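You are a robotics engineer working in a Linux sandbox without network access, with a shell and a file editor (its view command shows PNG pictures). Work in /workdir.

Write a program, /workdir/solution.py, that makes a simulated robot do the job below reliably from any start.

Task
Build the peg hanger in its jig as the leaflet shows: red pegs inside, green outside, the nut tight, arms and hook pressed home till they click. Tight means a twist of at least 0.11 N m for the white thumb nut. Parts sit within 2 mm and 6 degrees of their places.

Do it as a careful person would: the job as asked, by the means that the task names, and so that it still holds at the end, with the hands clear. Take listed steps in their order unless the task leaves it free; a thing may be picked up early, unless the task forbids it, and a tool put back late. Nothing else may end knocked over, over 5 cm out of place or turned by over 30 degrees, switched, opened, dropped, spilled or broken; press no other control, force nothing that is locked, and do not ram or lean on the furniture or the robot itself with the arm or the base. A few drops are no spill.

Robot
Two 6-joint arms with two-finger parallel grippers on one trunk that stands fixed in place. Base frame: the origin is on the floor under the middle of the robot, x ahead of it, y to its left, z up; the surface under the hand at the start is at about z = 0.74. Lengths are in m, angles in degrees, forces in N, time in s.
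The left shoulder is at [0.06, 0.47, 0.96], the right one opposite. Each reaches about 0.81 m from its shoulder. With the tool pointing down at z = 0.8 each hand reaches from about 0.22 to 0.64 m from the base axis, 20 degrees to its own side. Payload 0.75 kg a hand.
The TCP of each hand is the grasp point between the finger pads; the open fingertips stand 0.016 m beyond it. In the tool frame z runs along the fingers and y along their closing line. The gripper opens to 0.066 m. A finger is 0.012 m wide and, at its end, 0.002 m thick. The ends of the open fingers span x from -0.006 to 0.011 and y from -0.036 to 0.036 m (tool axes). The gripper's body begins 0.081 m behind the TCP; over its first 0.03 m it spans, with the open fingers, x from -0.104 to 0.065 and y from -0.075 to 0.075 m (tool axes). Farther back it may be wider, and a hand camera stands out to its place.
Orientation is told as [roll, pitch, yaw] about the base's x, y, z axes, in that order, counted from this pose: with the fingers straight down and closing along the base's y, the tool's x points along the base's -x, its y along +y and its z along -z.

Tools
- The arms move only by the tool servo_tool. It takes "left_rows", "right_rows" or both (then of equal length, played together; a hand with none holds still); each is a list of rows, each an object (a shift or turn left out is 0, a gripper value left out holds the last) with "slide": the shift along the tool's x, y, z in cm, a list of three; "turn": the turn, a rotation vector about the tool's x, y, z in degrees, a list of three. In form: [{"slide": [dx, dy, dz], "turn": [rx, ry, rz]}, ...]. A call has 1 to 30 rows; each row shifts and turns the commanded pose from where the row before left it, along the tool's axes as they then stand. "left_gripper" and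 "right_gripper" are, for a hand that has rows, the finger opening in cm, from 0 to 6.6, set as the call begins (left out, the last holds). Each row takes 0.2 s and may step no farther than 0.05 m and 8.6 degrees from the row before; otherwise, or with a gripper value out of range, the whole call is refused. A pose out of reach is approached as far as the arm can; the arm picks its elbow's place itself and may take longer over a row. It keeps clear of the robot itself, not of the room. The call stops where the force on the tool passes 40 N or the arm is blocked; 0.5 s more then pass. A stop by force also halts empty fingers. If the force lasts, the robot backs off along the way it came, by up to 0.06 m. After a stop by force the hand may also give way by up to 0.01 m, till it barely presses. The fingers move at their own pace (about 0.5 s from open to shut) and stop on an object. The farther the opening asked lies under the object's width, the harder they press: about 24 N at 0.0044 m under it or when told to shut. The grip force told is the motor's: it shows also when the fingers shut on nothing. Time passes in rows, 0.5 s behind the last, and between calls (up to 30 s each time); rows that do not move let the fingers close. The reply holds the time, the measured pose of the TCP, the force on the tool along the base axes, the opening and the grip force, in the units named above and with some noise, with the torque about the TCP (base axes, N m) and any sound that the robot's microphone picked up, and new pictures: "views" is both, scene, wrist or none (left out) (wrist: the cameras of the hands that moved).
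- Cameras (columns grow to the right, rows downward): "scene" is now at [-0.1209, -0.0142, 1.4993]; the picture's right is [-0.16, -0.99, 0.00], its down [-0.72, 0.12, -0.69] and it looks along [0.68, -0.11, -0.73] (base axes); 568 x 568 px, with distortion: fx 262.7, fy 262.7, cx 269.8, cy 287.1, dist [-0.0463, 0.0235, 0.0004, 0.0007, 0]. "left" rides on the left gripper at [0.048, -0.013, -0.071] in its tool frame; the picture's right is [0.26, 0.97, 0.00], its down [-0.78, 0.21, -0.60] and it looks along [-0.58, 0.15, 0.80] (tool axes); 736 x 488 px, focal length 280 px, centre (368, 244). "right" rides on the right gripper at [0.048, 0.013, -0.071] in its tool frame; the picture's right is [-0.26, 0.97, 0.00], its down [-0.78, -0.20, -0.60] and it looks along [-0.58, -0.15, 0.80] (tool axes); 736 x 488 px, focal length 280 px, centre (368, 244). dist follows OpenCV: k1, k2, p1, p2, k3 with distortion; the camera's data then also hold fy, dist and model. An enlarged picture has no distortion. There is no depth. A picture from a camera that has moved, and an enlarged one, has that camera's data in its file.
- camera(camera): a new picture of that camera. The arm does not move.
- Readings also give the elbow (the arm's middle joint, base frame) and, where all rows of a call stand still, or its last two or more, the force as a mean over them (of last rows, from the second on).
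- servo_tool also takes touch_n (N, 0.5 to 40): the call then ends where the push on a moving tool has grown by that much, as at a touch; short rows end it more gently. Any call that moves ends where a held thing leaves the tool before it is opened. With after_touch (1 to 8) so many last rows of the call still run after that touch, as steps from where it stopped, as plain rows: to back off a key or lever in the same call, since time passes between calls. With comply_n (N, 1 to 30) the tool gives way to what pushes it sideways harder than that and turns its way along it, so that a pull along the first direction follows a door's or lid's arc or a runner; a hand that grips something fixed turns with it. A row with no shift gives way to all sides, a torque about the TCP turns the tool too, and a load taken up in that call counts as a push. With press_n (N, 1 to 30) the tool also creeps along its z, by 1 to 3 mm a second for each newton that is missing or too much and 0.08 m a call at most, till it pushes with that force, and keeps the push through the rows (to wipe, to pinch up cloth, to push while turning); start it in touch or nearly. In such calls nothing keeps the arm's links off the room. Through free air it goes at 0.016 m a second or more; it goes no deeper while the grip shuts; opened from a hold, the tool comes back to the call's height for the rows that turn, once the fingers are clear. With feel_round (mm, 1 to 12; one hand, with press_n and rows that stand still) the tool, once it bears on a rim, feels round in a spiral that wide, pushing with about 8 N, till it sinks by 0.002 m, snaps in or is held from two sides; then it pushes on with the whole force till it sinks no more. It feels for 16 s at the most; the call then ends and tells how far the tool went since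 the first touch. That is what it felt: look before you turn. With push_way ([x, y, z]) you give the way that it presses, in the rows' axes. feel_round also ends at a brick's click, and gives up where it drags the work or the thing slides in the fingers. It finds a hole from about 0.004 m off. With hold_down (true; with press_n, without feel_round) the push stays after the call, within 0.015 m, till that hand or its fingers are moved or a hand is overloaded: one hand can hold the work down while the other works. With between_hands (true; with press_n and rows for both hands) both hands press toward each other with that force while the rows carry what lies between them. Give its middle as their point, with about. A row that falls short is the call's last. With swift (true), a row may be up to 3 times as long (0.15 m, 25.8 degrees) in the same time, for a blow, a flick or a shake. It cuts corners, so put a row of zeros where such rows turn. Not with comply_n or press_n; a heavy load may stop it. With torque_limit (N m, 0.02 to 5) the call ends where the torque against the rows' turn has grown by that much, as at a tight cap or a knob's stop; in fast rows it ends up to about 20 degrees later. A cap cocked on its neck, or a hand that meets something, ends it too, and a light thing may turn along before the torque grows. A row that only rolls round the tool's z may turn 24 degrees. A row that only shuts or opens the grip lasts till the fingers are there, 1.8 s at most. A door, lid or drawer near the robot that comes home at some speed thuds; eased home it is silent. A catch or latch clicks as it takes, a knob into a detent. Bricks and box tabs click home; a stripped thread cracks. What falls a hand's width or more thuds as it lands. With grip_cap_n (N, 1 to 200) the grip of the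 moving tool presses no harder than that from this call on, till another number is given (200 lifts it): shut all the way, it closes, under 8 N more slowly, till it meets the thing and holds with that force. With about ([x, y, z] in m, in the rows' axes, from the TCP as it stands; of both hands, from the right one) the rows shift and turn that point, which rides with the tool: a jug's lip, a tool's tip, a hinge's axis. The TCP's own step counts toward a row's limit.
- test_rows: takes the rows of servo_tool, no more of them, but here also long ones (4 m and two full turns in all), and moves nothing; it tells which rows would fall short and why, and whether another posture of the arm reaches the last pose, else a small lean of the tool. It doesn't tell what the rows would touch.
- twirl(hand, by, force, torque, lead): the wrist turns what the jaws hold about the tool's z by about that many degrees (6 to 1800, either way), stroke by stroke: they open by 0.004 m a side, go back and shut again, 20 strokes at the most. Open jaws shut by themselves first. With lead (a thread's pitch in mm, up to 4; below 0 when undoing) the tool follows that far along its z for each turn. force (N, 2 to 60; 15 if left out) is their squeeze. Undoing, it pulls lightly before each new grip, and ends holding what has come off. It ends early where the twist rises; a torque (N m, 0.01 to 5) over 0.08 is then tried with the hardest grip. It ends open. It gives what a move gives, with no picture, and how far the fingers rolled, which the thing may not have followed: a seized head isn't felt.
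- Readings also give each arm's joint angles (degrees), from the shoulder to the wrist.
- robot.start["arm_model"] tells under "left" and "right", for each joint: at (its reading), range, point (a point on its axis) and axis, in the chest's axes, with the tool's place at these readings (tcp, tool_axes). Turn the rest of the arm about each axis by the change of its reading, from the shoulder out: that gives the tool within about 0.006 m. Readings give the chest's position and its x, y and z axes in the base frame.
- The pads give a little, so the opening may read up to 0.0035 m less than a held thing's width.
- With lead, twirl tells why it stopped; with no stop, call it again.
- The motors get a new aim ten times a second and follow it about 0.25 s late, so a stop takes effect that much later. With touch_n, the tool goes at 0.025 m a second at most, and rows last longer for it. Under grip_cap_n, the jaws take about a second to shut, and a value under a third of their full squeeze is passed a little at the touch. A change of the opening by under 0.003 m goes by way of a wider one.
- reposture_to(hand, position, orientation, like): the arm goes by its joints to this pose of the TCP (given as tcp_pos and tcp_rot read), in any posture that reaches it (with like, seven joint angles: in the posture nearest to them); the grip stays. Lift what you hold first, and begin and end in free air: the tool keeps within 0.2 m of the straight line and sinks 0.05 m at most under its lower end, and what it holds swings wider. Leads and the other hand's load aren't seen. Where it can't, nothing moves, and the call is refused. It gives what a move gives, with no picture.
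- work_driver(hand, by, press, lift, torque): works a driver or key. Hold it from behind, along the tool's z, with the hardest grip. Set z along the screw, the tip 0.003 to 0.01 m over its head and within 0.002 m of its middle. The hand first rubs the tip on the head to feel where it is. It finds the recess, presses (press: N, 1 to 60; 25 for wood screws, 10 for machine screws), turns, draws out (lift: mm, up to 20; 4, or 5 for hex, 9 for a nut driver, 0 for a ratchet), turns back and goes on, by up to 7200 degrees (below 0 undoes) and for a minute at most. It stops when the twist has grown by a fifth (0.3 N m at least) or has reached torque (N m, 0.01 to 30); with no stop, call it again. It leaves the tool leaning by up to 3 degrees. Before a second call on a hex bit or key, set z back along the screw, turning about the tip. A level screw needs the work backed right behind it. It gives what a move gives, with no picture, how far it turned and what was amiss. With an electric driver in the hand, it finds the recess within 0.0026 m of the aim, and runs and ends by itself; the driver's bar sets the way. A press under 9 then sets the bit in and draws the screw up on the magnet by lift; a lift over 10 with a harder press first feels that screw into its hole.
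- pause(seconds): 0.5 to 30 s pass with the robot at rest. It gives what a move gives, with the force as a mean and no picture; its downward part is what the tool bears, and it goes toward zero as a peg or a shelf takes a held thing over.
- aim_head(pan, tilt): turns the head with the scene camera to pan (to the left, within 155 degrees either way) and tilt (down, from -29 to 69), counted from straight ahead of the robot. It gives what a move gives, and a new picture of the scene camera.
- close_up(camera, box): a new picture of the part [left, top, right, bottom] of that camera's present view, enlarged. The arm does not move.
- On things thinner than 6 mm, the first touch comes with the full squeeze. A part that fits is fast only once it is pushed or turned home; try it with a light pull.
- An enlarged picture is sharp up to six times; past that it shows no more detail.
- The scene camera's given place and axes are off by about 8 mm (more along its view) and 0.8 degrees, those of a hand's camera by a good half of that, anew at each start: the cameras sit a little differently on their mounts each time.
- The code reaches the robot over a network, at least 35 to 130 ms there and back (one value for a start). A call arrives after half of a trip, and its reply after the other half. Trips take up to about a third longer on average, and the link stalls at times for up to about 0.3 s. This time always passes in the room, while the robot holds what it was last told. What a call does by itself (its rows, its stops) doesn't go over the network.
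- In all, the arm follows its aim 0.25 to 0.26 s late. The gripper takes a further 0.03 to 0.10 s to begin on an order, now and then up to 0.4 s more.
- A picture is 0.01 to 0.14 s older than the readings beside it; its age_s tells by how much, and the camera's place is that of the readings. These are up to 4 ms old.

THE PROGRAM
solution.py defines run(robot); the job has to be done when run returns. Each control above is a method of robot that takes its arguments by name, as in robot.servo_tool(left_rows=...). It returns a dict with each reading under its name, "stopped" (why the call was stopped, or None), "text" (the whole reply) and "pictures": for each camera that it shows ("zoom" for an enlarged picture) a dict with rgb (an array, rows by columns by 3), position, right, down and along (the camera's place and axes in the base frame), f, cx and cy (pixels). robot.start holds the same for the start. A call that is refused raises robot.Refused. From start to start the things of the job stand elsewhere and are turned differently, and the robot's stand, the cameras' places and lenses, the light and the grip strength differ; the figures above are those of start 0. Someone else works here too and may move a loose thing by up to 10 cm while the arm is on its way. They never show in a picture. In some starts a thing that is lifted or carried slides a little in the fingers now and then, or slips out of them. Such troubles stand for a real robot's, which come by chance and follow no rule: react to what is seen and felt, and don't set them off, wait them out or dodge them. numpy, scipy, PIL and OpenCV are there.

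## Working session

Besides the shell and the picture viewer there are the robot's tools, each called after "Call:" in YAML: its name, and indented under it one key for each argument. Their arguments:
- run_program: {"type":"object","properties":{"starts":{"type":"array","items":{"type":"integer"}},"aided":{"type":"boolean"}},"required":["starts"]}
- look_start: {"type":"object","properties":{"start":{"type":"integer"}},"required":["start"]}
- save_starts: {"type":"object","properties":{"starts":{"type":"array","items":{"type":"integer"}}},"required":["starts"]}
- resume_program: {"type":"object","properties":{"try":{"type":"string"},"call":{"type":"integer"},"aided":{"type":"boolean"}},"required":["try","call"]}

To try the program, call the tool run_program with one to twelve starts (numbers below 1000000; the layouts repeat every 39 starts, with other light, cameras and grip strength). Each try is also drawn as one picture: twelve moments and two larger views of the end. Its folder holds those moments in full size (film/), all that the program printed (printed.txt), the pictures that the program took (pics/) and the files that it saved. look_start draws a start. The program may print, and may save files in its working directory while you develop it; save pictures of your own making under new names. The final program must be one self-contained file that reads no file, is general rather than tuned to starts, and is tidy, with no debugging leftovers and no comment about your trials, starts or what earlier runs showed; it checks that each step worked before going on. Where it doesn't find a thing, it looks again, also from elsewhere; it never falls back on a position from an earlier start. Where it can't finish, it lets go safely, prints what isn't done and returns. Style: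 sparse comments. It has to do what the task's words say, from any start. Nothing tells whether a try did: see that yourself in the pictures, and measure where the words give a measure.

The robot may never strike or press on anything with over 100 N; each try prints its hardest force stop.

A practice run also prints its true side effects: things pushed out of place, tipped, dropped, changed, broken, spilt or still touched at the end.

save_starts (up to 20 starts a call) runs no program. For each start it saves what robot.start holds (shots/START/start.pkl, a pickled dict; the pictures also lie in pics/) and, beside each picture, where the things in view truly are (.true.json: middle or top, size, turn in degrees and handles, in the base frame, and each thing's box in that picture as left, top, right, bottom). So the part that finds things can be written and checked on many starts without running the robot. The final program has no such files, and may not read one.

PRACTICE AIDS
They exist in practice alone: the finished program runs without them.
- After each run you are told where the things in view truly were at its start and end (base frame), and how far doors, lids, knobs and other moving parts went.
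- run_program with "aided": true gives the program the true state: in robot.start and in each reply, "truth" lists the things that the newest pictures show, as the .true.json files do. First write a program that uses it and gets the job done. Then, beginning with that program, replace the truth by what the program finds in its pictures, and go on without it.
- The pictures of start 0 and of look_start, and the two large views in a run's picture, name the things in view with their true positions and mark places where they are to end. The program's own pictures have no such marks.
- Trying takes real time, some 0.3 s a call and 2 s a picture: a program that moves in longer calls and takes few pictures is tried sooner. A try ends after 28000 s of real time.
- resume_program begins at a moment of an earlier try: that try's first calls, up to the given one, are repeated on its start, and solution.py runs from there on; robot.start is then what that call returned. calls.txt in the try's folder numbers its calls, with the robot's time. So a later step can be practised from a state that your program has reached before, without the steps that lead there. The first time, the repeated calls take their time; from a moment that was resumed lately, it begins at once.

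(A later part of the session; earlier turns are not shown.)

```bash
cd /workdir/dev; cat p1_geom.py p2_vision.py p3_things.py
```

```text
from functools import lru_cache

import cv2
import numpy as np
from scipy.linalg import block_diag
from scipy.spatial import ConvexHull
from scipy.spatial.transform import Rotation

MM = 0.001
DEG = np.pi / 180
X, Y, Z = np.eye(3)


# ---------------------------------------------------------------- poses

def pose(place=(0, 0, 0), turn=None):
    T = np.eye(4)
    T[:3, 3] = place
    if turn is not None:
        T[:3, :3] = turn
    return T


def rot(vector):
    return cv2.Rodrigues(np.asarray(vector, float))[0]


def rotvec(R):
    return Rotation.from_matrix(R[:3, :3]).as_rotvec()


def inv(T):
    return pose(-T[:3, :3].T @ T[:3, 3], T[:3, :3].T)


def carry(T, points):
    return np.asarray(points) @ T[:3, :3].T + T[:3, 3]


def nudge(T, step):
    """T shifted, and turned about its own origin, along its parent's axes."""
    return pose(T[:3, 3] + step[:3], rot(step[3:]) @ T[:3, :3])


def gap(A, B):
    """The step that nudges B onto A."""
    return np.r_[A[:3, 3] - B[:3, 3], rotvec(A[:3, :3] @ B[:3, :3].T)]


def norm(v):
    return np.linalg.norm(v, axis=-1)


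def unit(v):
    return v / (norm(v)[..., None] + 1e-12)


def wrap(angle, period=2 * np.pi):
    return (angle + period / 2) % period - period / 2


def heading(v):
    return np.arctan2(v[1], v[0])


def flat(place, yaw=0.0):
    return pose(place, rot(Z * yaw))


def raised(T, height):
    return pose(Z * height) @ T


def between(a, b):
    """The shortest turn that takes direction a to direction b."""
    axis = np.cross(a, b)
    if norm(axis) < 1e-6:
        axis = 1e-9 * np.cross(a, np.eye(3)[abs(a).argmin()])
    return rot(axis / norm(axis) * np.arctan2(norm(axis), a @ b))


def slant(a, b=Z):
    return np.arccos(np.clip(a @ b, -1, 1))


def lever(p):
    """Maps a step about the point p to the same step about the origin."""
    return np.block([[np.eye(3), np.cross(np.eye(3), p)], [np.zeros((3, 3)), np.eye(3)]])


def spread(shift, turn):
    """The covariance of a step, from its deviations in mm and degrees."""
    return np.diag(np.r_[np.ones(3) * shift * MM, np.ones(3) * turn * DEG] ** 2)


# ---------------------------------------------------------------- meshes (sizes in mm)

def loft(loops, closed=False):
    """A solid through loops of equal length: capped, or joined into a ring."""
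    loops = np.asarray(loops, float)
    m, n = loops.shape[:2]
    faces = []
    for i in range(m if closed else m - 1):
        a, b = i * n, (i + 1) % m * n
        for j in range(n):
            k = (j + 1) % n
            faces += [(a + j, a + k, b + k), (a + j, b + k, b + j)]
    if not closed:
        last = (m - 1) * n
        for j in range(1, n - 1):
            faces += [(0, j + 1, j), (last, last + j, last + j + 1)]
    points, faces = loops.reshape(-1, 3), np.array(faces)
    if np.linalg.det(points[faces]).sum() < 0:
        faces = faces[:, ::-1]
    return points, faces


def lathe(profile, at=(0, 0), closed=False, n=24):
    a = (np.arange(n) + 0.5) * 2 * np.pi / n
    scale = 2 ** 0.5 if n == 4 else 2 / (1 + np.cos(np.pi / n))
    return loft([np.c_[at[0] + scale * r * np.cos(a), at[1] + scale * r * np.sin(a), np.full(n, z)]
                 for r, z in profile], closed)


def stack(*layers):
    """A solid through rectangles (x0, x1, y0, y1, z)."""
    return loft([[(x0, y0, z), (x1, y0, z), (x1, y1, z), (x0, y1, z)] for x0, x1, y0, y1, z in layers])


def box(x0, x1, y0, y1, z0, z1):
    return stack((x0, x1, y0, y1, z0), (x0, x1, y0, y1, z1))


def tube(path, radius, n=16):
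    """A round bar along a path of (x, z) points."""
    path = np.array([(x, 0, z) for x, z in path], float)
    side = np.cross(Y, unit(np.gradient(path, axis=0)))
    a = np.arange(n)[:, None] * 2 * np.pi / n
    return loft([p + radius * (np.cos(a) * s + np.sin(a) * Y) for p, s in zip(path, side)])


def spun(solid, degrees):
    return solid[0] @ rot(Z * degrees * DEG).T, solid[1]


class Mesh:
    """Solids with their edges; those under `hiding` only cover what lies behind them."""

    def __init__(self, *solids, hiding=(), rough=0.15):
        self.rough = rough * MM
        points, faces, edges = [], [], {}
        for i, (p, f) in enumerate([*solids, *hiding]):
            for face in f + sum(map(len, points)):
                if i < len(solids):
                    for a, b in zip(face, np.roll(face, 1)):
                        edges.setdefault((min(a, b), max(a, b)), []).append(len(faces))
                faces.append(face)
            points.append(p * MM)
        self.points, self.faces = np.vstack(points), np.array(faces)
        a, b, c = self.points[self.faces].transpose(1, 0, 2)
        self.normals = unit(np.cross(b - a, c - a) * 1e6)
        self.offsets = (self.normals * a).sum(1)
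        self.edges = np.array(list(edges), int).reshape(-1, 2)
        self.beside = np.array(list(edges.values()), int).reshape(-1, 2)
        self.sharp = self.normals[self.beside].prod(1).sum(1) < np.cos(28 * DEG)
        self.middle = (self.points.min(0) + self.points.max(0)) / 2
        self.radius = norm(self.points - self.middle).max()
        self.blocks = []
        for p in points:
            low, high = p.min(0), p.max(0)
            middle, half = (low + high) / 2, (high - low) / 2
            self.blocks.append((middle, half, half[0] * (norm((p - middle)[:, :2]).max() < 1.1 * half[:2].min())))
        self.skin = self.dotted(0.006)

    def dotted(self, spacing):
        """Points spread over the surface."""
        corners = self.points[self.faces]
        area = norm(np.cross(corners[:, 1] - corners[:, 0], corners[:, 2] - corners[:, 0]))
        corners = np.repeat(corners, np.minimum(np.ceil(2 * area / spacing ** 2), 200).astype(int), 0)
        shares = np.random.default_rng(0).dirichlet([0.5] * 3, len(corners))
        points = np.vstack([self.points, (corners * shares[..., None]).sum(1)])
        return points[np.unique(np.floor(points / spacing), axis=0, return_index=True)[1]]

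    def distance(self, points):
        """From each point to the nearest of the boxes and cylinders that hold the solids."""
        middle, half, rounding = map(np.array, zip(*self.blocks))
        out = abs(points[:, None] - middle) - half
        side = out[..., :2] + rounding[:, None]
        side = norm(np.maximum(side, 0)) + np.minimum(side.max(-1), 0) - rounding
        up = out[..., 2]
        return (np.hypot(np.maximum(side, 0), np.maximum(up, 0)) + np.minimum(np.maximum(side, up), 0)).min(1)


# ---------------------------------------------------------------- pictures

OTHER, PURPLE, WHITE, RED, GREEN, BLACK, WOOD = range(7)


def ramp(value, low, high):
    return np.clip((value - low) / (high - low), 0, 1)


class Picture:
    def __init__(self, data, wood=None):
        rgb = np.asarray(data['rgb'], np.uint8)
        self.f, self.centre = data['f'], np.array([data['cx'], data['cy']], float)
        if data.get('dist') is not None:
            K = np.array([[self.f, 0, data['cx']], [0, data.get('fy', self.f), data['cy']], [0, 0, 1]])
            straight = K.copy()
            straight[1, 1] = self.f
            rgb = cv2.undistort(rgb, K, np.array(data['dist'], float), None, straight)
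        self.size = np.array(rgb.shape[1::-1])
        u, _, v = np.linalg.svd(np.array([data['right'], data['down'], data['along']]).T)
        self.told = pose(data['position'], u @ v)
        self.rgb = cv2.GaussianBlur(rgb.astype(np.float32), (0, 0), 0.8)
        self.wood = self.wood_colour() if wood is None else wood
        self.colours = self.classify()
        self.cache = {}

    def wood_colour(self):
        px = self.rgb[::4, ::4].reshape(-1, 3) + 1
        r, g, b = px.T
        woody = (r > 60) & (r < 250) & (g > 0.55 * r) & (g < 0.9 * r) & (b < 0.85 * g) & (b > 0.25 * r)
        return np.median(px[woody], 0) if woody.sum() > 200 else np.array([180.0, 125.0, 80.0])

    def classify(self):
        """How much each pixel looks like each colour, judged against the wood in the same light."""
        r, g, b = self.rgb.transpose(2, 0, 1) + 4
        wr, wg, wb = self.wood + 4
        blue, red = np.log(b / g * wg / wb), np.log(r / g * wg / wr)
        light = np.log(np.maximum(np.maximum(r / wr, g / wg), 0.6 * b / wb))
        maps = np.zeros(r.shape + (7,), np.float32)
        maps[..., PURPLE] = ramp(blue, 0.42, 0.62) * ramp(red, -0.42, -0.25) * ramp(-red, -0.6, -0.4)
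        maps[..., RED] = ramp(red, 0.3, 0.6) * ramp(blue, -0.1, 0.1)
        maps[..., GREEN] = ramp(-red, 0.4, 0.65) * ramp(-blue, -0.45, -0.3)
        maps[..., BLACK] = ramp(-light, 0.6, 1.1) * (1 - maps.max(-1))
        maps[..., WHITE] = (ramp(blue - red, 0.12, 0.4) * ramp(np.log(b / wb), -1.0, 0.0)
                            * ramp(-blue, -0.6, -0.45) * ramp(red, -0.6, -0.45))
        return maps

    def blurred(self, colour, width):
        if (colour, width) not in self.cache:
            self.cache[colour, width] = cv2.GaussianBlur(self.colours[..., colour], (0, 0), 0.6 * width)
        return self.cache[colour, width]

    def project(self, points):
        return self.centre + self.f * points[..., :2] / np.maximum(points[..., 2:], 1e-3)

    def rays(self, pixels):
        return np.c_[(pixels - self.centre) / self.f, np.ones(len(pixels))]

    def holds(self, pixels, margin=0):
        return ((pixels >= margin) & (pixels < self.size - margin)).all(-1)

    def sees(self, mesh, T):
        middle = carry(T, mesh.middle)
        low, high = -self.centre / self.f, (self.size - self.centre) / self.f
        walls = unit(np.array([[1, 0, -low[0]], [0, 1, -low[1]], [-1, 0, high[0]], [0, -1, high[1]]]))
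        return (walls @ middle > -mesh.radius).all()


def cast(rays, scene):
    """Depth, index in the scene and normal of what each ray meets first."""
    depth, hit, normal = np.full(len(rays), 9.0), np.full(len(rays), -1), np.zeros((len(rays), 3))
    for i, (mesh, T, _) in enumerate(scene):
        near = np.nonzero(norm(np.cross(unit(rays), carry(T, mesh.middle))) < mesh.radius)[0]
        front = mesh.normals @ inv(T)[:3, 3] > mesh.offsets
        if not len(near) or not front.any():
            continue
        a, b, c = carry(T, mesh.points)[mesh.faces[front]].transpose(1, 0, 2)
        d = rays[near]
        inside = (d @ np.cross(a, b).T <= 0) & (d @ np.cross(b, c).T <= 0) & (d @ np.cross(c, a).T <= 0)
        ray, face = np.nonzero(inside)
        n = (mesh.normals[front] @ T[:3, :3].T)[face]
        z = (n * a[face]).sum(1) / np.minimum((n * d[ray]).sum(1), -1e-9)
        order = np.argsort(-z)
        order = order[(z[order] > 0) & (z[order] < depth[near[ray[order]]])]
        k = near[ray[order]]
        depth[k], hit[k], normal[k] = z[order], i, n[order]
    return depth, hit, normal


class Edges:
    """Points on the edges that a scene of (mesh, pose in the camera, colour) should show."""

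    def __init__(self, pic, scene, wanted, spacing=6.0):
        rows = []
        for i in wanted:
            mesh, T, _ = scene[i]
            front = (mesh.normals @ inv(T)[:3, 3] > mesh.offsets)[mesh.beside]
            ends = carry(T, mesh.points)[mesh.edges]
            ids = np.nonzero(((front[:, 0] != front[:, 1]) | (mesh.sharp & front[:, 0]))
                             & (ends[:, :, 2].min(1) > 0.008))[0]
            px = pic.project(ends[ids])
            length = np.minimum(norm(px[:, 1] - px[:, 0]), 900) + 1e-6
            marks = np.arange(spacing / 2, length.sum(), spacing)
            k = np.searchsorted(np.cumsum(length), marks)
            t = 1 - (np.cumsum(length)[k] - marks) / length[k]
            a, b = ends[ids[k]].transpose(1, 0, 2)
            rows.append(np.c_[np.full(len(k), i), ids[k], t, a + t[:, None] * (b - a), unit(px[k, 1] - px[k, 0])])
        rows = np.vstack(rows) if rows else np.zeros((0, 8))
        rows = rows[pic.holds(pic.project(rows[:, 3:6]), 4)]
        px, across = pic.project(rows[:, 3:6]), rows[:, [7, 6]] * [1, -1]
        depth, hit, normal = cast(pic.rays(np.vstack([px, px - 1.5 * across, px + 1.5 * across])), scene)
        depth, hit, normal = depth.reshape(3, -1), hit.reshape(3, -1), normal.reshape(3, -1, 3)
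        colours = np.array([c for _, _, c in scene] + [OTHER])[hit[1:]]
        z, own = rows[:, 5], rows[:, 0].astype(int)
        shown = (depth[0] > z - 0.0006) & (hit[1:] == own).any(0)
        shown &= ((hit[1:] == own) | (depth[1:] > z - 0.002)).all(0)
        shown &= ((colours[0] != colours[1]) | ((normal[1] * normal[2]).sum(1) < np.cos(28 * DEG))
                  | (abs(depth[1] - depth[2]) > 0.005))
        self.item, self.edge, self.along = own[shown], rows[shown, 1].astype(int), rows[shown, 2]
        self.points, self.pixels, self.across = rows[shown, 3:6], px[shown], across[shown]
        self.colours = colours[:, shown]
        self.outline = self.colours[0] != self.colours[1]

    def search(self, pic, reach):
        """Scores how well each place within `reach` pixels across an edge looks like that edge."""
        n = len(self.item)
        self.steps = np.arange(-reach - 1, reach + 2)
        line = self.pixels[:, None] - 0.5 + np.arange(-reach - 4, reach + 5)[:, None] * self.across[:, None]
        side = self.across[:, None, ::-1] * [1.5, -1.5]
        maps = [(line + k * side).astype(np.float32) for k in (0, -1, 1)]
        rgb = sum(cv2.remap(pic.rgb, m, None, cv2.INTER_LINEAR, borderMode=cv2.BORDER_REPLICATE) for m in maps) / 3
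        at = np.clip(np.rint(line).astype(int), 0, pic.size - 1)
        first, second = (pic.colours[at[..., 1], at[..., 0], c[:, None]] for c in self.colours)
        contrast = norm(rgb[:, 4:-2] - rgb[:, 2:-4]) / (norm(rgb[:, 3:-3]) + 60)
        tinted = ~np.isin(self.colours, (OTHER, WOOD))
        rise = (tinted[0, :, None] * (first[:, :-6] - first[:, 6:])
                + tinted[1, :, None] * (second[:, 6:] - second[:, :-6]))
        inside = np.maximum(tinted[0, :, None] * first[:, :-6], tinted[1, :, None] * second[:, 6:])
        match = np.where(self.outline[:, None], 0.12 + np.maximum(ramp(rise, 0.0, 0.6), 0.35 * inside),
                         0.5 * np.minimum(first[:, :-6], first[:, 6:]))
        match[~tinted.any(0)] = 0.5
        mid, before, after = contrast[:, 1:-1], contrast[:, :-2], contrast[:, 2:]
        peak = (mid >= before) & (mid > after)
        self.offsets = self.steps[1:-1] + peak * 0.5 * (before - after) / np.minimum(before - 2 * mid + after, -1e-9)
        self.scores = peak * match[:, 1:-1] * ramp(mid, 0.012, 0.07)
        return n

    def match(self, expected, width):
        """The best-looking edge near each expected offset, and its weight."""
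        weights = self.scores / (1 + ((self.offsets - expected[:, None]) / width[:, None]) ** 2)
        k = weights.argmax(1)[:, None]
        return np.take_along_axis(self.offsets, k, 1)[:, 0], np.take_along_axis(self.scores, k, 1)[:, 0]

    def slopes(self, pic):
        """Pixels moved across the edge for each metre that its point moves along the camera's axes."""
        p, n = self.points, self.across
        return pic.f / p[:, 2:] * np.c_[n, -(n * p[:, :2]).sum(1) / p[:, 2]]


def paint(pic, scene, shrink):
    """A small picture of which item of the scene covers each pixel."""
    labels = np.full(tuple(pic.size[::-1] // shrink), -1, np.int16)
    for i in np.argsort([-norm(carry(T, mesh.middle)) for mesh, T, _ in scene]):
        mesh, T, _ = scene[i]
        corners = carry(T, mesh.points)[mesh.faces[mesh.normals @ inv(T)[:3, 3] > mesh.offsets]]
        corners = corners[corners[:, :, 2].min(1) > 0.004]
        for face in np.rint((pic.project(corners) / shrink - 0.5) * 8).astype(np.int32):
            cv2.fillConvexPoly(labels, face, int(i), shift=3)
    return labels


def likeness(pic, edges, shift, inset):
    """How well an outline, put at each set of pixels in `shift`, parts the colours that it should."""
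    total = 0
    for side, sign in enumerate((-1, 1)):
        for colour in set(edges.colours[side, edges.outline]) - {OTHER, WOOD}:
            k = edges.outline & (edges.colours[side] == colour)
            image = pic.blurred(colour, inset)
            for way in (1, -1):
                at = (shift[:, k] + way * sign * inset * edges.across[k] - 0.5).astype(np.float32)
                total = total + way * cv2.remap(image, at, None, cv2.INTER_LINEAR,
                                                borderMode=cv2.BORDER_REPLICATE).sum(1)
    return total / max(1, edges.outline.sum())


def rough_fit(pic, edges, origin, cov, insets, count=1500):
    """The likeliest step of a thing about its origin, by annealed random search."""
    random = np.random.default_rng(0)
    values, vectors = np.linalg.eigh(cov)
    root = vectors * np.sqrt(np.maximum(values, 0))
    draws = 1.4 * random.normal(size=(count, 6))
    for n, inset in enumerate(insets):
        steps = draws @ root.T
        turns = Rotation.from_rotvec(steps[:, 3:]).as_matrix()
        points = (edges.points - origin) @ turns.transpose(0, 2, 1) + (origin + steps[:, :3])[:, None]
        order = np.argsort(0.006 * (draws ** 2).sum(1) - likeness(pic, edges, pic.project(points), inset))
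        best, kept = steps[order[0]], draws[order[:20]]
        draws = np.vstack([kept, np.repeat(kept, 30, 0) + 0.7 * 0.6 ** n * random.normal(size=(600, 6))])
    return best


# ---------------------------------------------------------------- the things

def ring(x):
    return lathe([(11.5, 0), (11.5, 9), (9, 9), (7.7, 7.7), (7.7, 0)], (x, 0), True)


def around(solid):
    return [spun(solid, angle) for angle in (0, 90, 180, 270)]


def finger(side, width):
    def layer(x0, x1, inner, outer, z):
        return x0, x1, side * (width / 2 + inner), side * (width / 2 + outer), z

    waist = layer(-18, 17.5, 4.55, 22, -30)
    bulge = loft([[(17.8 + 9.8 * np.cos(a), side * (width / 2 + y), -49.6 + 9.8 * np.sin(a))
                   for a in np.arange(12) * np.pi / 6] for y in (6.6, 25.6)])
    return (stack(layer(-1.8, 8.2, 0, 1.65, 16), waist), bulge, stack(waist, layer(-26, 22, 7, 26, -57)),
            stack(layer(-17, 19, 7, 26, -57), layer(-17, 19, 9, 26, -81)))


@lru_cache(maxsize=99)
def fingers(width):
    left, right = finger(1, width), finger(-1, width)
    return Mesh(left[0], right[0], hiding=left[1:] + right[1:])


LOOP = np.linspace(-55, 200, 22) * DEG
SOCKET = lathe([(10.4, -12.5), (10.4, 0), (7.9, 0), (6.7, -1.4), (6.7, -12.5)], (20, 0), True, 4)

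HUB = Mesh(lathe([(33, -15.4), (33, -12.5)], n=40), *around(SOCKET), lathe([(5.9, -12.5), (5.9, 45.5), (4.45, 48)]))
JIG = Mesh(box(-120, 120, -120, 120, -91, -74.5), box(-30, 30, -30, 30, -74.5, -16),
           *around(box(94, 102, -11.7, 11.7, -74.5, -0.5)))
BOARD = Mesh(box(-125, 125, -130, 130, -9, 0), box(58.5, 66.5, -120, 120, 0, 11.5),
             *[lathe([(10.2, 0), (10.2, 4.6), (7.4, 4.6), (7.4, 0)], (-16, y), True, 4) for y in (-90, -30, 30, 90)],
             *[lathe([(5, 0), (5, 8)], (-80, y), n=12) for y in (0, 80)])
RACK = Mesh(box(-100, 100, -120, 120, -75, -67),
            *[box(x - 18, x + 18, *span) for x in (-50, 30)
              for span in ((-110, 110, -6, 0), (-110, -100, -67, -6), (100, 110, -67, -6))])
ARM = Mesh(box(-6.3, 42.5, -6.3, 6.3, 0, 9), box(61.5, 94.5, -6.3, 6.3, 0, 9), ring(52), ring(104),
           box(-6.3, 6.3, -6.3, 6.3, -12, 0))
DISC = Mesh(lathe([(6.3, 0), (27.3, 0), (27.3, 9), (24, 10.5), (6.3, 11)], closed=True, n=40))
NUT = Mesh(lathe([(6.3, 0), (13.3, 0), (13.3, 12.7), (6.3, 12.7)], closed=True), rough=0.3)
PEG = Mesh(lathe([(10.9, 0), (10.9, 9.5), (9, 12)]),
           stack((-4.2, 4.2, -2.9, 2.9, -58), (-4.2, 4.2, -5.5, 5.5, -47.6), (-4.2, 4.2, -5.7, 5.7, 0)))
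HOOK = Mesh(lathe([(9.5, 0), (9.5, 20.3), (4.5, 26.6)]), lathe([(3.65, 26), (3.65, 35.4)], n=16),
            tube([(0, 34), (0, 35.4), (4, 42), *zip(22 * np.cos(LOOP), 66.7 + 22 * np.sin(LOOP))], 3.65))
PALM = Mesh(box(-30, 30, -75, 75, -111, -81), box(22, 65, -24, 24, -92, -60), box(-104, -30, -23, 23, -135, -81),
            box(-32, 32, -30, 30, -225, -111))
GROUND = Mesh(box(200, 1000, -1000, 1000, -40, 0), box(-300, 215, -700, 700, -40, 92))


class Kind:
    """A sort of part: where it is pinched, how far the fingertips pass that point, and how it can lie."""

    def __init__(self, mesh, pinch, width, depth, weight, downs, sides=()):
        self.mesh, self.pinch, self.width, self.depth = mesh, np.array(pinch) * MM, width, depth * MM
        self.sides, self.tip = sides, Z * mesh.points[:, 2].min()
        planes = ConvexHull(mesh.points).equations
        heights = -planes @ np.r_[np.array(weight) * MM, 1]
        faces = [planes[np.where(planes[:, :3] @ down > 0.9, heights, 1).argmin()] for down in downs]
        self.rests = [pose(-Z * face[3], between(face[:3], -Z)) for face in faces]


ARMS = Kind(ARM, (24, 0, 4.5), 12.6, 6, (44, 0, 3), (-Z, Z, Y, -Y), (Y, Z))
DISCS = Kind(DISC, (0, 0, 5), 56, 3.5, (0, 0, 5), (-Z, Z))
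NUTS = Kind(NUT, (0, 0, 7), 28, 4.5, (0, 0, 6), (-Z, Z, X))
PEGS = Kind(PEG, (0, 0, 6), 21.8, 4.5, (0, 0, -12), (X, Y))
HOOKS = Kind(HOOK, (0, 0, 12), 19, 7, (0, 0, 35), (-Z, Y, -Y), (Y, X))
```

```bash
cd /workdir/dev; cat p4_belief.py p5_hand.py
```

```text
# ---------------------------------------------------------------- what is known

class Belief:
    """One Gaussian over the errors of all frames: joints, cameras and things."""

    def __init__(self):
        self.frames, self.cov = [], np.zeros((0, 0))

    def add(self, frame, cov):
        self.frames.append(frame)
        self.cov = block_diag(self.cov, cov)
        return slice(len(self.cov) - 6, len(self.cov))

    def sway(self, frame):
        G = np.zeros((6, len(self.cov)))
        while frame is not None:
            G[:, frame.slot] = frame.basis()
            frame = frame.parent
        return G

    def relative(self, frame, viewer):
        """The frame as the viewer has it, and how each error would nudge that pose."""
        back = inv(viewer.world)
        axes = block_diag(back[:3, :3], back[:3, :3])
        return back @ frame.world, axes @ lever(-frame.world[:3, 3]) @ (self.sway(frame) - self.sway(viewer))

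    def correct(self, step):
        for frame in self.frames:
            frame.correct(step[frame.slot])

    def learn(self, G, information, pull, noise):
        cross = self.cov @ G.T
        gain = cross @ np.linalg.inv(np.eye(len(G)) + information @ (G @ cross + noise))
        self.correct(gain @ pull)
        self.cov -= gain @ information @ cross.T
        self.cov = (self.cov + self.cov.T) / 2


class Frame:
    def __init__(self, belief, parent, local, cov):
        self.belief, self.parent, self.local = belief, parent, local
        self.slot = belief.add(self, cov)

    @property
    def world(self):
        return self.local if self.parent is None else self.parent.world @ self.local

    @property
    def place(self):
        return self.world[:3, 3]

    def basis(self):
        R = np.eye(3) if self.parent is None else self.parent.world[:3, :3]
        return lever(self.place) @ block_diag(R, R)

    def correct(self, step):
        self.local = nudge(self.local, step)

    def doubt(self, cov, keep=1.0):
        self.belief.cov[self.slot] *= keep
        self.belief.cov[:, self.slot] *= keep
        self.belief.cov[self.slot, self.slot] += cov

    def put(self, parent, local, cov):
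        self.parent, self.local = parent, local
        self.doubt(cov, 0.0)

    def hand_to(self, parent, cov):
        local, G = self.belief.relative(self, parent)
        F = np.eye(len(self.belief.cov))
        F[self.slot] = G
        self.belief.cov = F @ self.belief.cov @ F.T
        self.parent, self.local = parent, local
        self.doubt(cov)


class Body(Frame):
    def __init__(self, name, mesh, colour, parent, local, cov):
        super().__init__(parent.belief, parent, local, cov)
        self.name, self.mesh, self.colour = name, mesh, colour


class Joints(Frame):
    """An arm, whose errors are the offsets of its joint readings."""

    def __init__(self, belief, model, chest):
        used = [i for i, axis in enumerate(model['axis']) if any(axis)]
        self.pivots, axes = np.array(model['point'])[used] + chest, unit(np.array(model['axis'])[used])
        u, _, v = np.linalg.svd(np.array(model['tool_axes']).T)
        self.end = pose(np.array(model['tcp']) + chest, u @ v)
        forearm = self.pivots[4] - self.pivots[3]
        signs = np.sign([axes[0] @ Z, 1, 1, axes[3] @ forearm, 1, axes[5] @ self.end[:3, 2]])
        self.axes, self.at = signs[:, None] * axes, signs * np.array(model['at'])[used] * DEG
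        self.limits = np.sort(signs[:, None] * np.array(model['range'])[used] * DEG)
        self.shoulder, self.wrist = self.pivots[1], carry(inv(self.end), self.pivots[4])
        self.links = norm(np.diff(self.pivots[[1, 2, 4]], axis=0))
        self.zero = np.zeros(6)
        self.zero = self.at - self.guess(self.end)[0]
        self.q, self.offsets = self.at.copy(), np.zeros(6)
        super().__init__(belief, None, self.end, np.diag(np.array([1, 0.5, 0.7, 2, 2, 2]) * DEG) ** 2)

    def forward(self, q):
        """The tool's pose, and its step for each joint's turn."""
        T, axes, pivots = np.eye(4), np.zeros((6, 3)), np.zeros((6, 3))
        for i, (axis, pivot) in enumerate(zip(self.axes, self.pivots)):
            axes[i], pivots[i] = T[:3, :3] @ axis, carry(T, pivot)
            R = rot(axis * (q[i] - self.at[i]))
            T = T @ pose(pivot - R @ pivot, R)
        T = T @ self.end
        return T, np.vstack([np.cross(axes, T[:3, 3] - pivots).T, axes.T])

    def guess(self, T):
        """Near joint angles for one tool pose or many, and the reach that is left."""
        def angle(a, b, axis):
            return np.arctan2((np.cross(a, b) * axis).sum(-1), (a * b).sum(-1))

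        out = T[..., :3, 3] + T[..., :3, :3] @ self.wrist - self.shoulder
        length, (upper, lower) = norm(out), self.links
        left = unit(np.cross(Z, out))
        rise = np.arcsin(out[..., 2] / length)
        first = np.arccos(np.clip((length ** 2 + upper ** 2 - lower ** 2) / (2 * length * upper), -1, 1))
        second = np.arccos(np.clip((length ** 2 + lower ** 2 - upper ** 2) / (2 * length * lower), -1, 1))
        forearm = np.cross(left, Z) * np.cos(rise - second)[..., None] + Z * np.sin(rise - second)[..., None]
        y, z = T[..., :3, 1], T[..., :3, 2]
        hinge = unit(np.cross(forearm, z))
        q = [angle(Y, left, Z), -rise - first, first + second,
             angle(left, hinge, forearm), angle(forearm, z, hinge), angle(hinge, y, z)]
        return np.stack(q, -1) + self.zero, upper + lower - length

    def within_reach(self, T, spare):
        out = carry(T, self.wrist) - self.shoulder
        room = np.sqrt((self.links.sum() - spare) ** 2 - out[2] ** 2) - norm(out[:2])
        return pose(unit(out * [1, 1, 0]) * min(room, 0)) @ T

    def inverse(self, T):
        q = self.guess(T)[0]
        for _ in range(5):
            now, J = self.forward(q)
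            q = q + np.linalg.solve(J.T @ J + 1e-6 * np.eye(6), J.T @ gap(T, now))
        return q

    def basis(self):
        return lever(self.place) @ self.jacobian

    def correct(self, step):
        self.offsets = self.offsets + step
        self.local, self.jacobian = self.forward(self.q + self.offsets)


def track(pic, camera, body, bodies, riders=()):
    """Learns from the edges of the body, or of all that rides on it. Gives the share that fit; None if out of sight."""
    belief, back = body.belief, inv(camera.world)
    group = [b for b in riders or [body] if pic.sees(b.mesh, back @ b.world)]
    if not group:
        return None
    T, G = belief.relative(body, camera)
    sight = carry(T, body.mesh.middle)
    noise = spread(0.12, 0.12) + block_diag(np.outer(sight, sight) * 0.003 ** 2, np.zeros((3, 3)))
    noise += spread(1, 0.6) * bool(riders)
    cov = G @ belief.cov @ G.T + noise
    share = belief.cov @ G.T @ np.linalg.inv(cov)
    others = [b for b in bodies if b not in group and pic.sees(b.mesh, back @ b.world)]
    others = [(b, *belief.relative(b, camera)) for b in others]
    spacing = np.clip(pic.f * group[0].mesh.radius / norm(sight) / 14, 2.5, 7) * len(group) ** 0.5

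    def outline(step):
        scene = [(b.mesh, nudge(T, step) @ inv(T) @ back @ b.world, b.colour) for b in group]
        scene += [(b.mesh, nudge(U, H @ share @ step), b.colour) for b, U, H in others]
        edges = Edges(pic, scene, range(len(group)), spacing)
        slopes = edges.slopes(pic)
        swell = np.where(edges.colours[0] == np.array([b.colour for b in group])[edges.item], 1, -1) * edges.outline
        return edges, np.c_[slopes, np.cross(edges.points - T[:3, 3] - step[:3], slopes), swell]

    x = np.zeros(7)
    edges, J = outline(x[:6])
    if edges.outline.sum() < 15:
        return None
    vague = np.sqrt(np.mean((J[:, :6] @ cov * J[:, :6]).sum(1)))
    if vague > 2:
        x[:6] = rough_fit(pic, edges, T[:3, 3], cov, [w for w in (12, 8, 6, 4) if w < vague] + [3, 2.5, 2])
        edges, J = outline(x[:6])
    prior = np.linalg.inv(block_diag(cov, 0.4 ** 2))
    for n, reach in enumerate((7, 4)):
        if n:
            edges, J = outline(x[:6])
        if edges.outline.sum() < 15:
            return None
        edges.search(pic, reach)
        sigma = np.hypot(0.45, (0.5 * MM if riders else body.mesh.rough) * pic.f / edges.points[:, 2])
        start = np.r_[x[:6], 0]
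        for width in np.geomspace(reach, 1.5, 4):
            expected = J @ (x - start)
            offsets, scores = edges.match(expected, width * np.maximum(sigma, 1))
            weights = scores / (1 + ((offsets - expected) / (width * np.maximum(sigma, 1))) ** 2) ** 2
            weights *= min(1, 50 / (weights.sum() + 1e-9)) / sigma ** 2
            information, pull = J.T * weights @ J, J.T * weights @ (offsets + J @ start)
            x = np.linalg.solve(information + prior, pull)
    fit = np.mean(((abs(offsets - J @ (x - start)) < 2.5 * sigma) & (scores > 0.25))[edges.outline])
    if fit < 0.5 or x @ prior @ x > 45:
        return min(fit, 0.49)
    swell = information[:6, 6] / (information[6, 6] + prior[6, 6])
    belief.learn(G, information[:6, :6] - np.outer(swell, information[6, :6]), pull[:6] - swell * pull[6], noise)
    return fit


# ---------------------------------------------------------------- the hands

OPEN = 66
SAG = np.array([0, 0.05, 0.02, 0.1, 0.0, 0])
LAG = np.array([0.3, 0.7, 0.45, 0.1, 0.15, 0.45]) * DEG
STIFFNESS = np.array([90, 235, 225, 50, 95, 50])
STILL = {'slide': [0, 0, 0], 'turn': [0, 0, 0]}


class Trouble(Exception):
    """The job cannot go on."""


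class Mishap(Exception):
    """A step went wrong and can be tried again."""


def tool_turn(roll, pitch, yaw):
    return Rotation.from_euler('xyz', [roll, pitch, yaw], degrees=True).as_matrix() @ np.diag([-1.0, 1.0, -1.0])


def rows_between(A, B, pace):
    turn, shift = rotvec(A[:3, :3].T @ B[:3, :3]), B[:3, 3] - A[:3, 3]
    n = int(max(norm(shift) / pace, norm(turn) / (8 * DEG))) + 1
    return [{'slide': (shift @ A[:3, :3] @ rot(turn * i / n) * 100 / n).tolist(), 'turn': (turn / n / DEG).tolist()}
            for i in range(n)]


@lru_cache(maxsize=99)
def gripper_points(width):
    """Points on the gripper, and the room that each should have."""
    points = np.vstack([fingers(width).skin, PALM.dotted(0.014)])
    return points, np.minimum(0.001 + 0.09 * (0.016 - points[:, 2]), 0.01)


class Hand:
    """Moves the true tool, allowing for the offsets, sag and friction of its joints."""

    def __init__(self, name, start, belief, call):
        self.name, self.call = name, call
        self.joints = Joints(belief, start['arm_model'][name], start['chest position'])
        self.tool = Body('fingers', None, BLACK, self.joints, np.eye(4), spread(1, 0.3))
        self.palm = Body('palm', PALM, BLACK, self.tool, np.eye(4), spread(0, 0))
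        self.read(start)
        self.mount = inv(self.reading) @ Picture(start['pictures'][name]).told
        self.camera = Frame(belief, self.tool, self.mount, spread(7, 0.5))
        self.aim = self.joints.q + self.sag(self.joints.q)
        self.held = None

    def read(self, reply):
        self.width = reply[self.name + '_width'] / MM
        self.force = np.array(reply.get(self.name + '_mean force', reply[self.name + '_ft_force']))
        self.tool.mesh = fingers(round(self.width, 1))
        self.sense(pose(reply[self.name + '_tcp_pos'], tool_turn(*reply[self.name + '_tcp_rot'])))

    def sense(self, reading):
        self.reading, q = reading, self.joints.inverse(reading)
        keep = np.exp(-0.003 - norm((q - self.joints.q) * [4, 4, 3, 2, 2, 1]))
        self.tool.correct((keep - 1) * gap(self.tool.local, np.eye(4)))
        self.tool.doubt((1 - keep ** 2) * spread(0.8, 0.25), keep)
        self.joints.q = q
        self.joints.correct(0)

    def sag(self, q):
        T, J = self.joints.forward(q)
        return SAG * (J[2] + np.cross(J[3:].T, -0.1 * T[:3, 2])[:, 2])

    def angles(self, T):
        """The readings at which the tool is truly at T."""
        return self.joints.inverse(self.joints.within_reach(T @ inv(self.tool.local), 0.002)) - self.joints.offsets

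    def strain(self, T):
        """How awkward tool poses are for the arm; infinite beyond its limits."""
        q, spare = self.joints.guess(T)
        read = q - self.joints.offsets
        margin = np.minimum(read - self.joints.limits[:, 0], self.joints.limits[:, 1] - read) / DEG
        short = np.stack([(0.034 - spare) / 0.009, (7 - margin[..., 1]) / 1.6, (28 - margin[..., 5]) / 7,
                          (abs(q[..., 3]) / DEG - 40) / 12, (30 - q[..., 4] / DEG) / 5], -1)
        lean = np.arccos(np.clip(-T[..., 2, 2], -1, 1)) / (25 * DEG)
        return np.where(short.max(-1) < 3.2, (np.maximum(short, 0) ** 2).sum(-1) + lean ** 2, np.inf)

    def send(self, aims, grip=None, pace=0.04, rest=0, **options):
        rows, T = [], self.joints.forward(self.aim)[0]
        for aim in aims:
            self.aim = np.clip(aim, self.joints.limits[:, 0] + 0.01, self.joints.limits[:, 1] - 0.01)
            self.aim[2] = max(self.aim[2], self.joints.zero[2] + 7 * DEG)
            T, last = self.joints.forward(self.aim)[0], T
            rows += rows_between(last, T, pace)
        rows += [STILL] * rest
        if grip is not None:
            options[self.name + '_gripper'] = float(np.clip(grip, 0, OPEN)) / 10
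        for i in range(0, len(rows), 30):
            reply = self.call('servo_tool', **{self.name + '_rows': rows[i:i + 30]}, **options)
            if reply['stopped'] or 'out of reach' in reply['text']:
                self.aim = self.joints.q + self.sag(self.joints.q)
            if self.held and self.width < 0.6 * self.held.kind.width:
                raise Mishap(f'the {self.held.name} slipped out')
            if reply['stopped']:
                break
        return reply

    def move(self, *poses, free=True, **options):
        """Along straight lines through the poses. In free air the outcome also shows where the aim stands."""
        start = self.joints.q
        path = [self.angles(T) for T in poses]
        ways = np.tanh(np.diff([start, *path], axis=0) / (0.5 * DEG))
        reply = self.send([q + self.sag(q) + LAG * way for q, way in zip([start, *path], [ways[0], *ways])], **options)
        if free and abs(self.joints.q - path[-1]).max() > 8 * DEG:
            raise Mishap(f'the {self.name} arm did not follow')
        if free:
            rest = self.joints.q + self.sag(self.joints.q)
            lag = self.aim - rest
            lag += 0.6 * ways[-1] ** 4 * (LAG * ways[-1] - lag)
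            self.aim = rest + np.clip(lag, -2 * LAG - 0.3 * DEG, 2 * LAG + 0.3 * DEG)
        return reply

    def miss(self, goal, point):
        """The step to the goal, about a point that rides with the tool."""
        return gap(goal @ pose(point), self.tool.world @ pose(point))

    def trim(self, step, point):
        """A small step, made mostly by the joints that stick least."""
        J = lever(-carry(self.tool.world, point)) @ self.joints.basis()
        weights = 1 / np.r_[[0.4 * MM] * 3, [1.0 * DEG] * 3] ** 2
        shy = 1 / (np.array([0.2, 0.2, 1.5, 4, 4, 4]) * DEG) ** 2
        turn = np.linalg.solve(J.T * weights @ J + np.diag(shy), J.T * weights @ step)
        return self.send([self.aim + turn * [1.3, 1.3, 1.1, 0.9, 0.8, 1.2]])

    def settle(self, goal, point=np.zeros(3), across=1.0, up=1.5, turn=2.0, tries=7):
        for _ in range(tries):
            step = self.miss(goal, point)
            if norm(step[:2]) < across * MM and abs(step[2]) < up * MM and norm(step[3:]) < turn * DEG:
                return True
            if norm(step[:3]) > 6 * MM or norm(step[3:]) > 3 * DEG:
                self.move(goal)
            else:
                self.trim(step, point)
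        return False

    def push(self, *poses, force, pace=0.004, rest=2, **options):
        """Aims so far beyond the poses that the soft joints press the fingertips down with that force."""
        aims = []
        for q in map(self.angles, poses):
            T, J = self.joints.forward(q + self.joints.offsets)
            torques = -force * (lever(-0.012 * T[:3, 2]) @ J)[2]
            aims.append(q + self.sag(q) + torques / STIFFNESS + LAG * np.tanh(torques / 1.5))
        return self.send(aims, pace=pace, rest=rest, **options)

    def grip(self, width, rest=2, **options):
        return self.send([], grip=width, rest=rest, **options)
```

```bash
cd /workdir/dev; cat p6_bench.py
```

```text
# ---------------------------------------------------------------- the bench

TURNS = np.array([flat((0, 0, 0), yaw) for yaw in np.arange(24) * 15 * DEG])
LEANS = np.arange(-48, 49, 4) * DEG


class Part(Body):
    def __init__(self, name, kind, colour, holder, place, yaw=0):
        super().__init__(name, kind.mesh, colour, holder, flat(np.array(place) * MM, yaw * DEG),
                         spread([0.7, 0.7, 0.2], [0.4, 0.4, 1.5]))
        self.kind, self.rise = kind, 0.066 if kind is PEGS else 0.025


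def grasps(kind, W):
    """Tool poses that pinch a part lying at W."""
    if kind.sides:
        lines = [s * axis for axis in kind.sides @ W[:3, :3].T for s in (1, -1) if abs(axis[2]) < 0.3]
    elif abs(W[2, 2]) > 0.8:
        lines = TURNS[:, :3, 1] @ W[:3, :3].T
    else:
        lines = [s * unit(np.cross(W[:3, 2], Z)) for s in (1, -1)]
    centre = carry(W, kind.pinch)
    depth = min(kind.depth, centre[2] - carry(W, kind.mesh.points)[:, 2].min() - 1.5 * MM)
    y, lean = np.repeat(np.reshape(lines, (-1, 3)), len(LEANS), 0), np.tile(LEANS, len(lines))[:, None]
    down = unit(y * y[:, 2:] - Z)
    z = down * np.cos(lean) + np.cross(y, down) * np.sin(lean)
    x, beyond = np.cross(y, z), (depth - 5 * MM * abs(np.sin(lean))) / np.cos(lean)
    poses = np.tile(np.eye(4), (len(y), 1, 1))
    poses[:, :3] = np.stack([x, y, z, centre - 3 * MM * x - (16 * MM - beyond) * z], -1)
    return poses


class Bench:
    """The robot and the things before it: looking, keeping clear, and choosing grips."""

    def __init__(self, robot):
        self.robot, self.belief, self.sounds = robot, Belief(), ''
        self.hands = [Hand(name, robot.start, self.belief, self.call) for name in ('left', 'right')]
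        self.room = Frame(self.belief, None, np.eye(4), spread(0, 0))
        self.head = Frame(self.belief, None, Picture(robot.start['pictures']['scene']).told, spread(10, 0.8))
        self.lenses, self.wood = dict(robot.start['pictures']), {}
        self.table = Body('table', GROUND, WOOD, self.room, flat(Z * 0.74), spread([0, 0, 2], 0))
        self.things = [self.table]

    def call(self, name, **arguments):
        reply = getattr(self.robot, name)(**arguments)
        if 'left_tcp_pos' in reply:
            for hand in self.hands:
                hand.read(reply)
        self.sounds += str(reply.get('heard') or '')
        return reply

    def other(self, hand):
        return self.hands[hand is self.hands[0]]

    def snap(self, hand, points=None, margin=0.0):
        """A picture from that hand, or from the head; enlarged round the points if there are any."""
        name, camera = (hand.name, hand.camera) if hand else ('scene', self.head)
        if points is None:
            data = self.call('camera', camera=name)['pictures'][name]
        else:
            lens = self.lenses[name]
            size = np.array(lens['rgb'].shape[1::-1])
            seen = carry(inv(camera.world), points)
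            depth = np.maximum(seen[:, 2:], 0.03)
            pixels, extra = lens['f'] * seen[:, :2] / depth + [lens['cx'], lens['cy']], lens['f'] * margin / depth
            low, high = np.maximum((pixels - extra).min(0), 0), np.minimum((pixels + extra).max(0), size)
            half = size / 2 * np.clip(((high - low) / size).max(), 1 / 6, 0.9)
            middle = np.clip((low + high) / 2, half, size - half)
            area = [int(v) for v in (*(middle - half), *(middle + half))]
            data = self.call('close_up', camera=name, box=area)['pictures']['zoom']
        pic = Picture(data, self.wood.get(name))
        self.wood[name] = pic.wood
        if hand:
            hand.sense(pic.told @ inv(hand.mount))
        return pic

    def visible(self, hand):
        return self.things + [h.tool for h in self.hands] + [h.palm for h in self.hands if h is not hand]

    def look(self, hand, bodies, points=None, holder=None):
        """Updates the bodies from one picture; tells how well each fitted."""
        camera = hand.camera if hand else self.head
        doubt = 0
        for body in bodies:
            G = self.belief.relative(body, camera)[1]
            doubt = max(doubt, np.sqrt(np.trace((G @ self.belief.cov @ G.T)[:2, :2])))
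        if points is None:
            points = np.vstack([carry(b.world, b.mesh.skin) for b in bodies])
        pic = self.snap(hand, points, 0.006 + 2 * doubt)
        if holder:
            track(pic, camera, holder, self.visible(hand), bodies)
        return [track(pic, camera, body, self.visible(hand)) for body in bodies]

    def room_for(self, points, bodies):
        """The least distance from each point to the bodies, up to 3 cm."""
        least = np.full(len(points), 0.03)
        for body, W in bodies:
            local = carry(inv(W), points)
            near = ((local > body.mesh.points.min(0) - 0.03) & (local < body.mesh.points.max(0) + 0.03)).all(1)
            if near.any():
                least[near] = np.minimum(least[near], body.mesh.distance(local[near]))
        return least

    def obstacles(self, *but):
        return [(b, b.world) for b in self.things if b not in but]

    def crowding(self, T, width, bodies):
        """A cost for how near the gripper comes to things on its way straight down to T."""
        points, wanted = gripper_points(min(round(width), OPEN))
        points = carry(T, points)
        room = self.room_for(np.vstack([points + Z * up for up in (0, 0.012, 0.03)]), bodies)
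        return np.inf if room.min() < 0 else 6 * max(0, (1 - room / (1.5 * np.tile(wanted, 3))).max()) ** 2 * 4

    def best_carry(self, part, start, lift, goals, drop, careful=True):
        """The cheapest (cost, hand, tool pose on the part, goal) that takes the part from start to one of the goals."""
        picks = grasps(part.kind, start)
        holds = inv(start) @ picks
        places = goals[:, None] @ holds
        costs = np.array([np.maximum(hand.strain(picks), hand.strain(raised(picks, lift)))
                          + np.maximum(hand.strain(places), hand.strain(raised(places, drop))) for hand in self.hands])
        if part.kind is ARMS:
            costs += 8 * (holds[:, 0, 0] > 0)
        others, known, best = self.obstacles(part), {}, (np.inf, None, None, None)

        def crowding(T, W, spare):
            key = (spare, *np.rint(T[:3].ravel() * 500))
            if key not in known:
                known[key] = self.crowding(T, part.kind.width + spare, others + [(part, W)])
            return known[key]

        for k in np.argsort(costs, None)[:3000]:
            h, g, i = np.unravel_index(k, costs.shape)
            cost = costs[h, g, i]
            if cost >= best[0] or len(known) > 250:
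                break
            if careful:
                cost += crowding(picks[i], start, 14)
            if careful and cost < best[0]:
                cost += crowding(places[g, i], goals[g], 8)
            if cost < best[0]:
                best = cost, self.hands[h], holds[i], goals[g]
        return best

    def best_relay(self, part, goals, drop, middle=0.0):
        """A carry to a free place on the table from which the part can reach the goals."""
        options, others, top = [], self.obstacles(part, self.table), self.table.place[2]
        rest = part.kind.rests[0]
        for x in (0.3, 0.33, 0.36, 0.39):
            for y in middle + np.arange(-2, 3) * 0.03:
                spots = flat((x, y, top)) @ TURNS[::2] @ rest
                for group in spots[:, None] if part.kind.sides else [spots]:
                    if self.room_for(carry(group[0], part.mesh.skin), others).min() > 0.025:
                        cost = self.best_carry(part, part.world, part.rise, group, 0.025, False)[0]
                        if cost < np.inf:
                            options.append((cost + self.best_carry(part, group[0], 0.025, goals, drop, False)[0], group))
        best = np.inf, None, None, None
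        for cost, group in sorted(options, key=lambda option: option[0])[:12]:
            if cost < best[0]:
                cost, *carrying = self.best_carry(part, part.world, part.rise, group, 0.025)
                if cost < best[0]:
                    cost += self.best_carry(part, carrying[2], 0.025, goals, drop)[0]
                if cost < best[0]:
                    best = cost, *carrying
        return best

    def travel(self, hand, goal, grip=None):
        """Through free air, no higher than needed."""
        points = gripper_points(round(max(hand.width, grip or 0)))[0][::2]
        if hand.held:
            points = np.vstack([points, carry(hand.held.local, hand.held.mesh.skin)])
        partner = self.other(hand)
        bodies = self.obstacles(hand.held) + [(b, b.world) for b in (partner.tool, partner.palm)]
        start, goal = hand.tool.world, hand.joints.within_reach(goal, 0.004)
        a, b = hand.joints.inverse(start), hand.joints.inverse(goal)
        n = int(norm((b - a) * [0.6, 0.4, 0.3, 0.2, 0.2, 0.14]) / 0.035) + 1
        way = [hand.joints.forward(a + (b - a) * t)[0] for t in np.linspace(0, 1, 2 * n + 1)]
        best = -np.inf, None
        for level in min(start[2, 3], goal[2, 3]) + np.arange(0, 0.26, 0.02):
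            path = [hand.joints.within_reach(raised(T, max(0, level - T[2, 3])), 0.004) for T in way]
            room = self.room_for(np.vstack([carry(T, points) for T in path[1:-1]]), bodies).min()
            best = max(best, (room, path), key=lambda option: option[0])
            if room > 0.02:
                break
        path = [start, *best[1][::2], goal]
        hand.move(*[T for T, last in zip(path[1:], path) if norm(gap(T, last)) > 1e-3] or [goal], grip=grip, rest=2)

    def park(self, hand):
        self.travel(hand, pose(hand.joints.shoulder * [1, 1.06, 1] + [0.28, 0, 0.05], tool_turn(0, 0, 0)))

    def make_way(self, hand, point):
        partner = self.other(hand)
        if norm((partner.tool.place - point)[:2]) < 0.27:
            self.park(partner)

    def viewing(self, hand, point, distance, lean):
        """A pose from which the hand's camera sees the point between its fingers, looking away from its shoulder."""
        eye = hand.camera.local[:3, 3]
        sight = unit(-eye)
        yaw = heading(point - hand.joints.shoulder) - heading(tool_turn(0, -lean, 0) @ sight)
        R = tool_turn(0, -lean, yaw / DEG)
        return pose(point - R @ (eye + distance * sight), R)

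    def watch(self, hand, point):
        self.travel(hand, self.viewing(hand, point, 0.33, 30), OPEN)

    def calibrate(self, hand):
        """Finds where the camera sits by the hand's own fingers."""
        fits = []
        for width in (OPEN, 40, 24):
            hand.grip(width, 3)
            if width == OPEN:
                fits.append(track(self.snap(hand), hand.camera, hand.tool, []))
            tips = np.array([(0.003, side * width / 2 * MM, 0.008) for side in (1, -1)])
            fits.append(track(self.snap(hand, carry(hand.tool.world, tips), 0.025), hand.camera, hand.tool, []))
        hand.grip(OPEN)
        return sum((fit or 0) > 0.5 for fit in fits) >= 2

    def locate(self, holder, parts, tiles):
        """Yields the likeliest places on the table for a holder with its parts."""
        random, found = np.random.default_rng(1), []
        dots = [(p.colour, carry(inv(holder.world) @ p.world, random.permutation(p.mesh.skin)[:14])) for p in parts]
        for centre, pic in tiles:
            back = inv(self.head.world)
            taken = paint(pic, [(b.mesh, back @ b.world, 0) for b in self.things if b.colour != WOOD], 1) >= 0
            free = 1 - cv2.dilate(taken.astype(np.float32), np.ones((15, 15)))
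            maps = {c: (pic.blurred(c, 6) - 0.7 * pic.blurred(c, 30)) * free for c, _ in dots}
            tries = np.r_[centre, 0] + random.uniform(-1, 1, (30000, 3)) * [0.18, 0.16, np.pi]
            for n in range(5):
                turns = Rotation.from_rotvec(tries[:, 2:] * Z).as_matrix().transpose(0, 2, 1)
                places = np.c_[tries[:, :2], np.full(len(tries), holder.place[2])][:, None]
                score = 0
                for colour, points in dots:
                    pixels = pic.project(carry(back, points @ turns + places)).astype(np.float32)
                    score = score + cv2.remap(maps[colour], pixels, None, cv2.INTER_LINEAR).mean(1)
                kept = tries[np.argsort(-score)[:60]]
                tries = np.repeat(kept, 40, 0) + 0.6 ** n * random.normal(size=(2400, 3)) * [0.008, 0.008, 0.07]
            found.append((score.max(), kept[0]))
        for _, (x, y, yaw) in sorted(found, key=lambda option: -option[0]):
            yield flat((x, y, holder.local[2, 3]), yaw)

    def tiles(self):
        centres = [(0.52, y) for y in (-0.45, -0.15, 0.15, 0.45)]
        return [(c, self.snap(None, np.array([(*c, self.table.place[2] + 0.04)]), 0.3)) for c in centres]
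```

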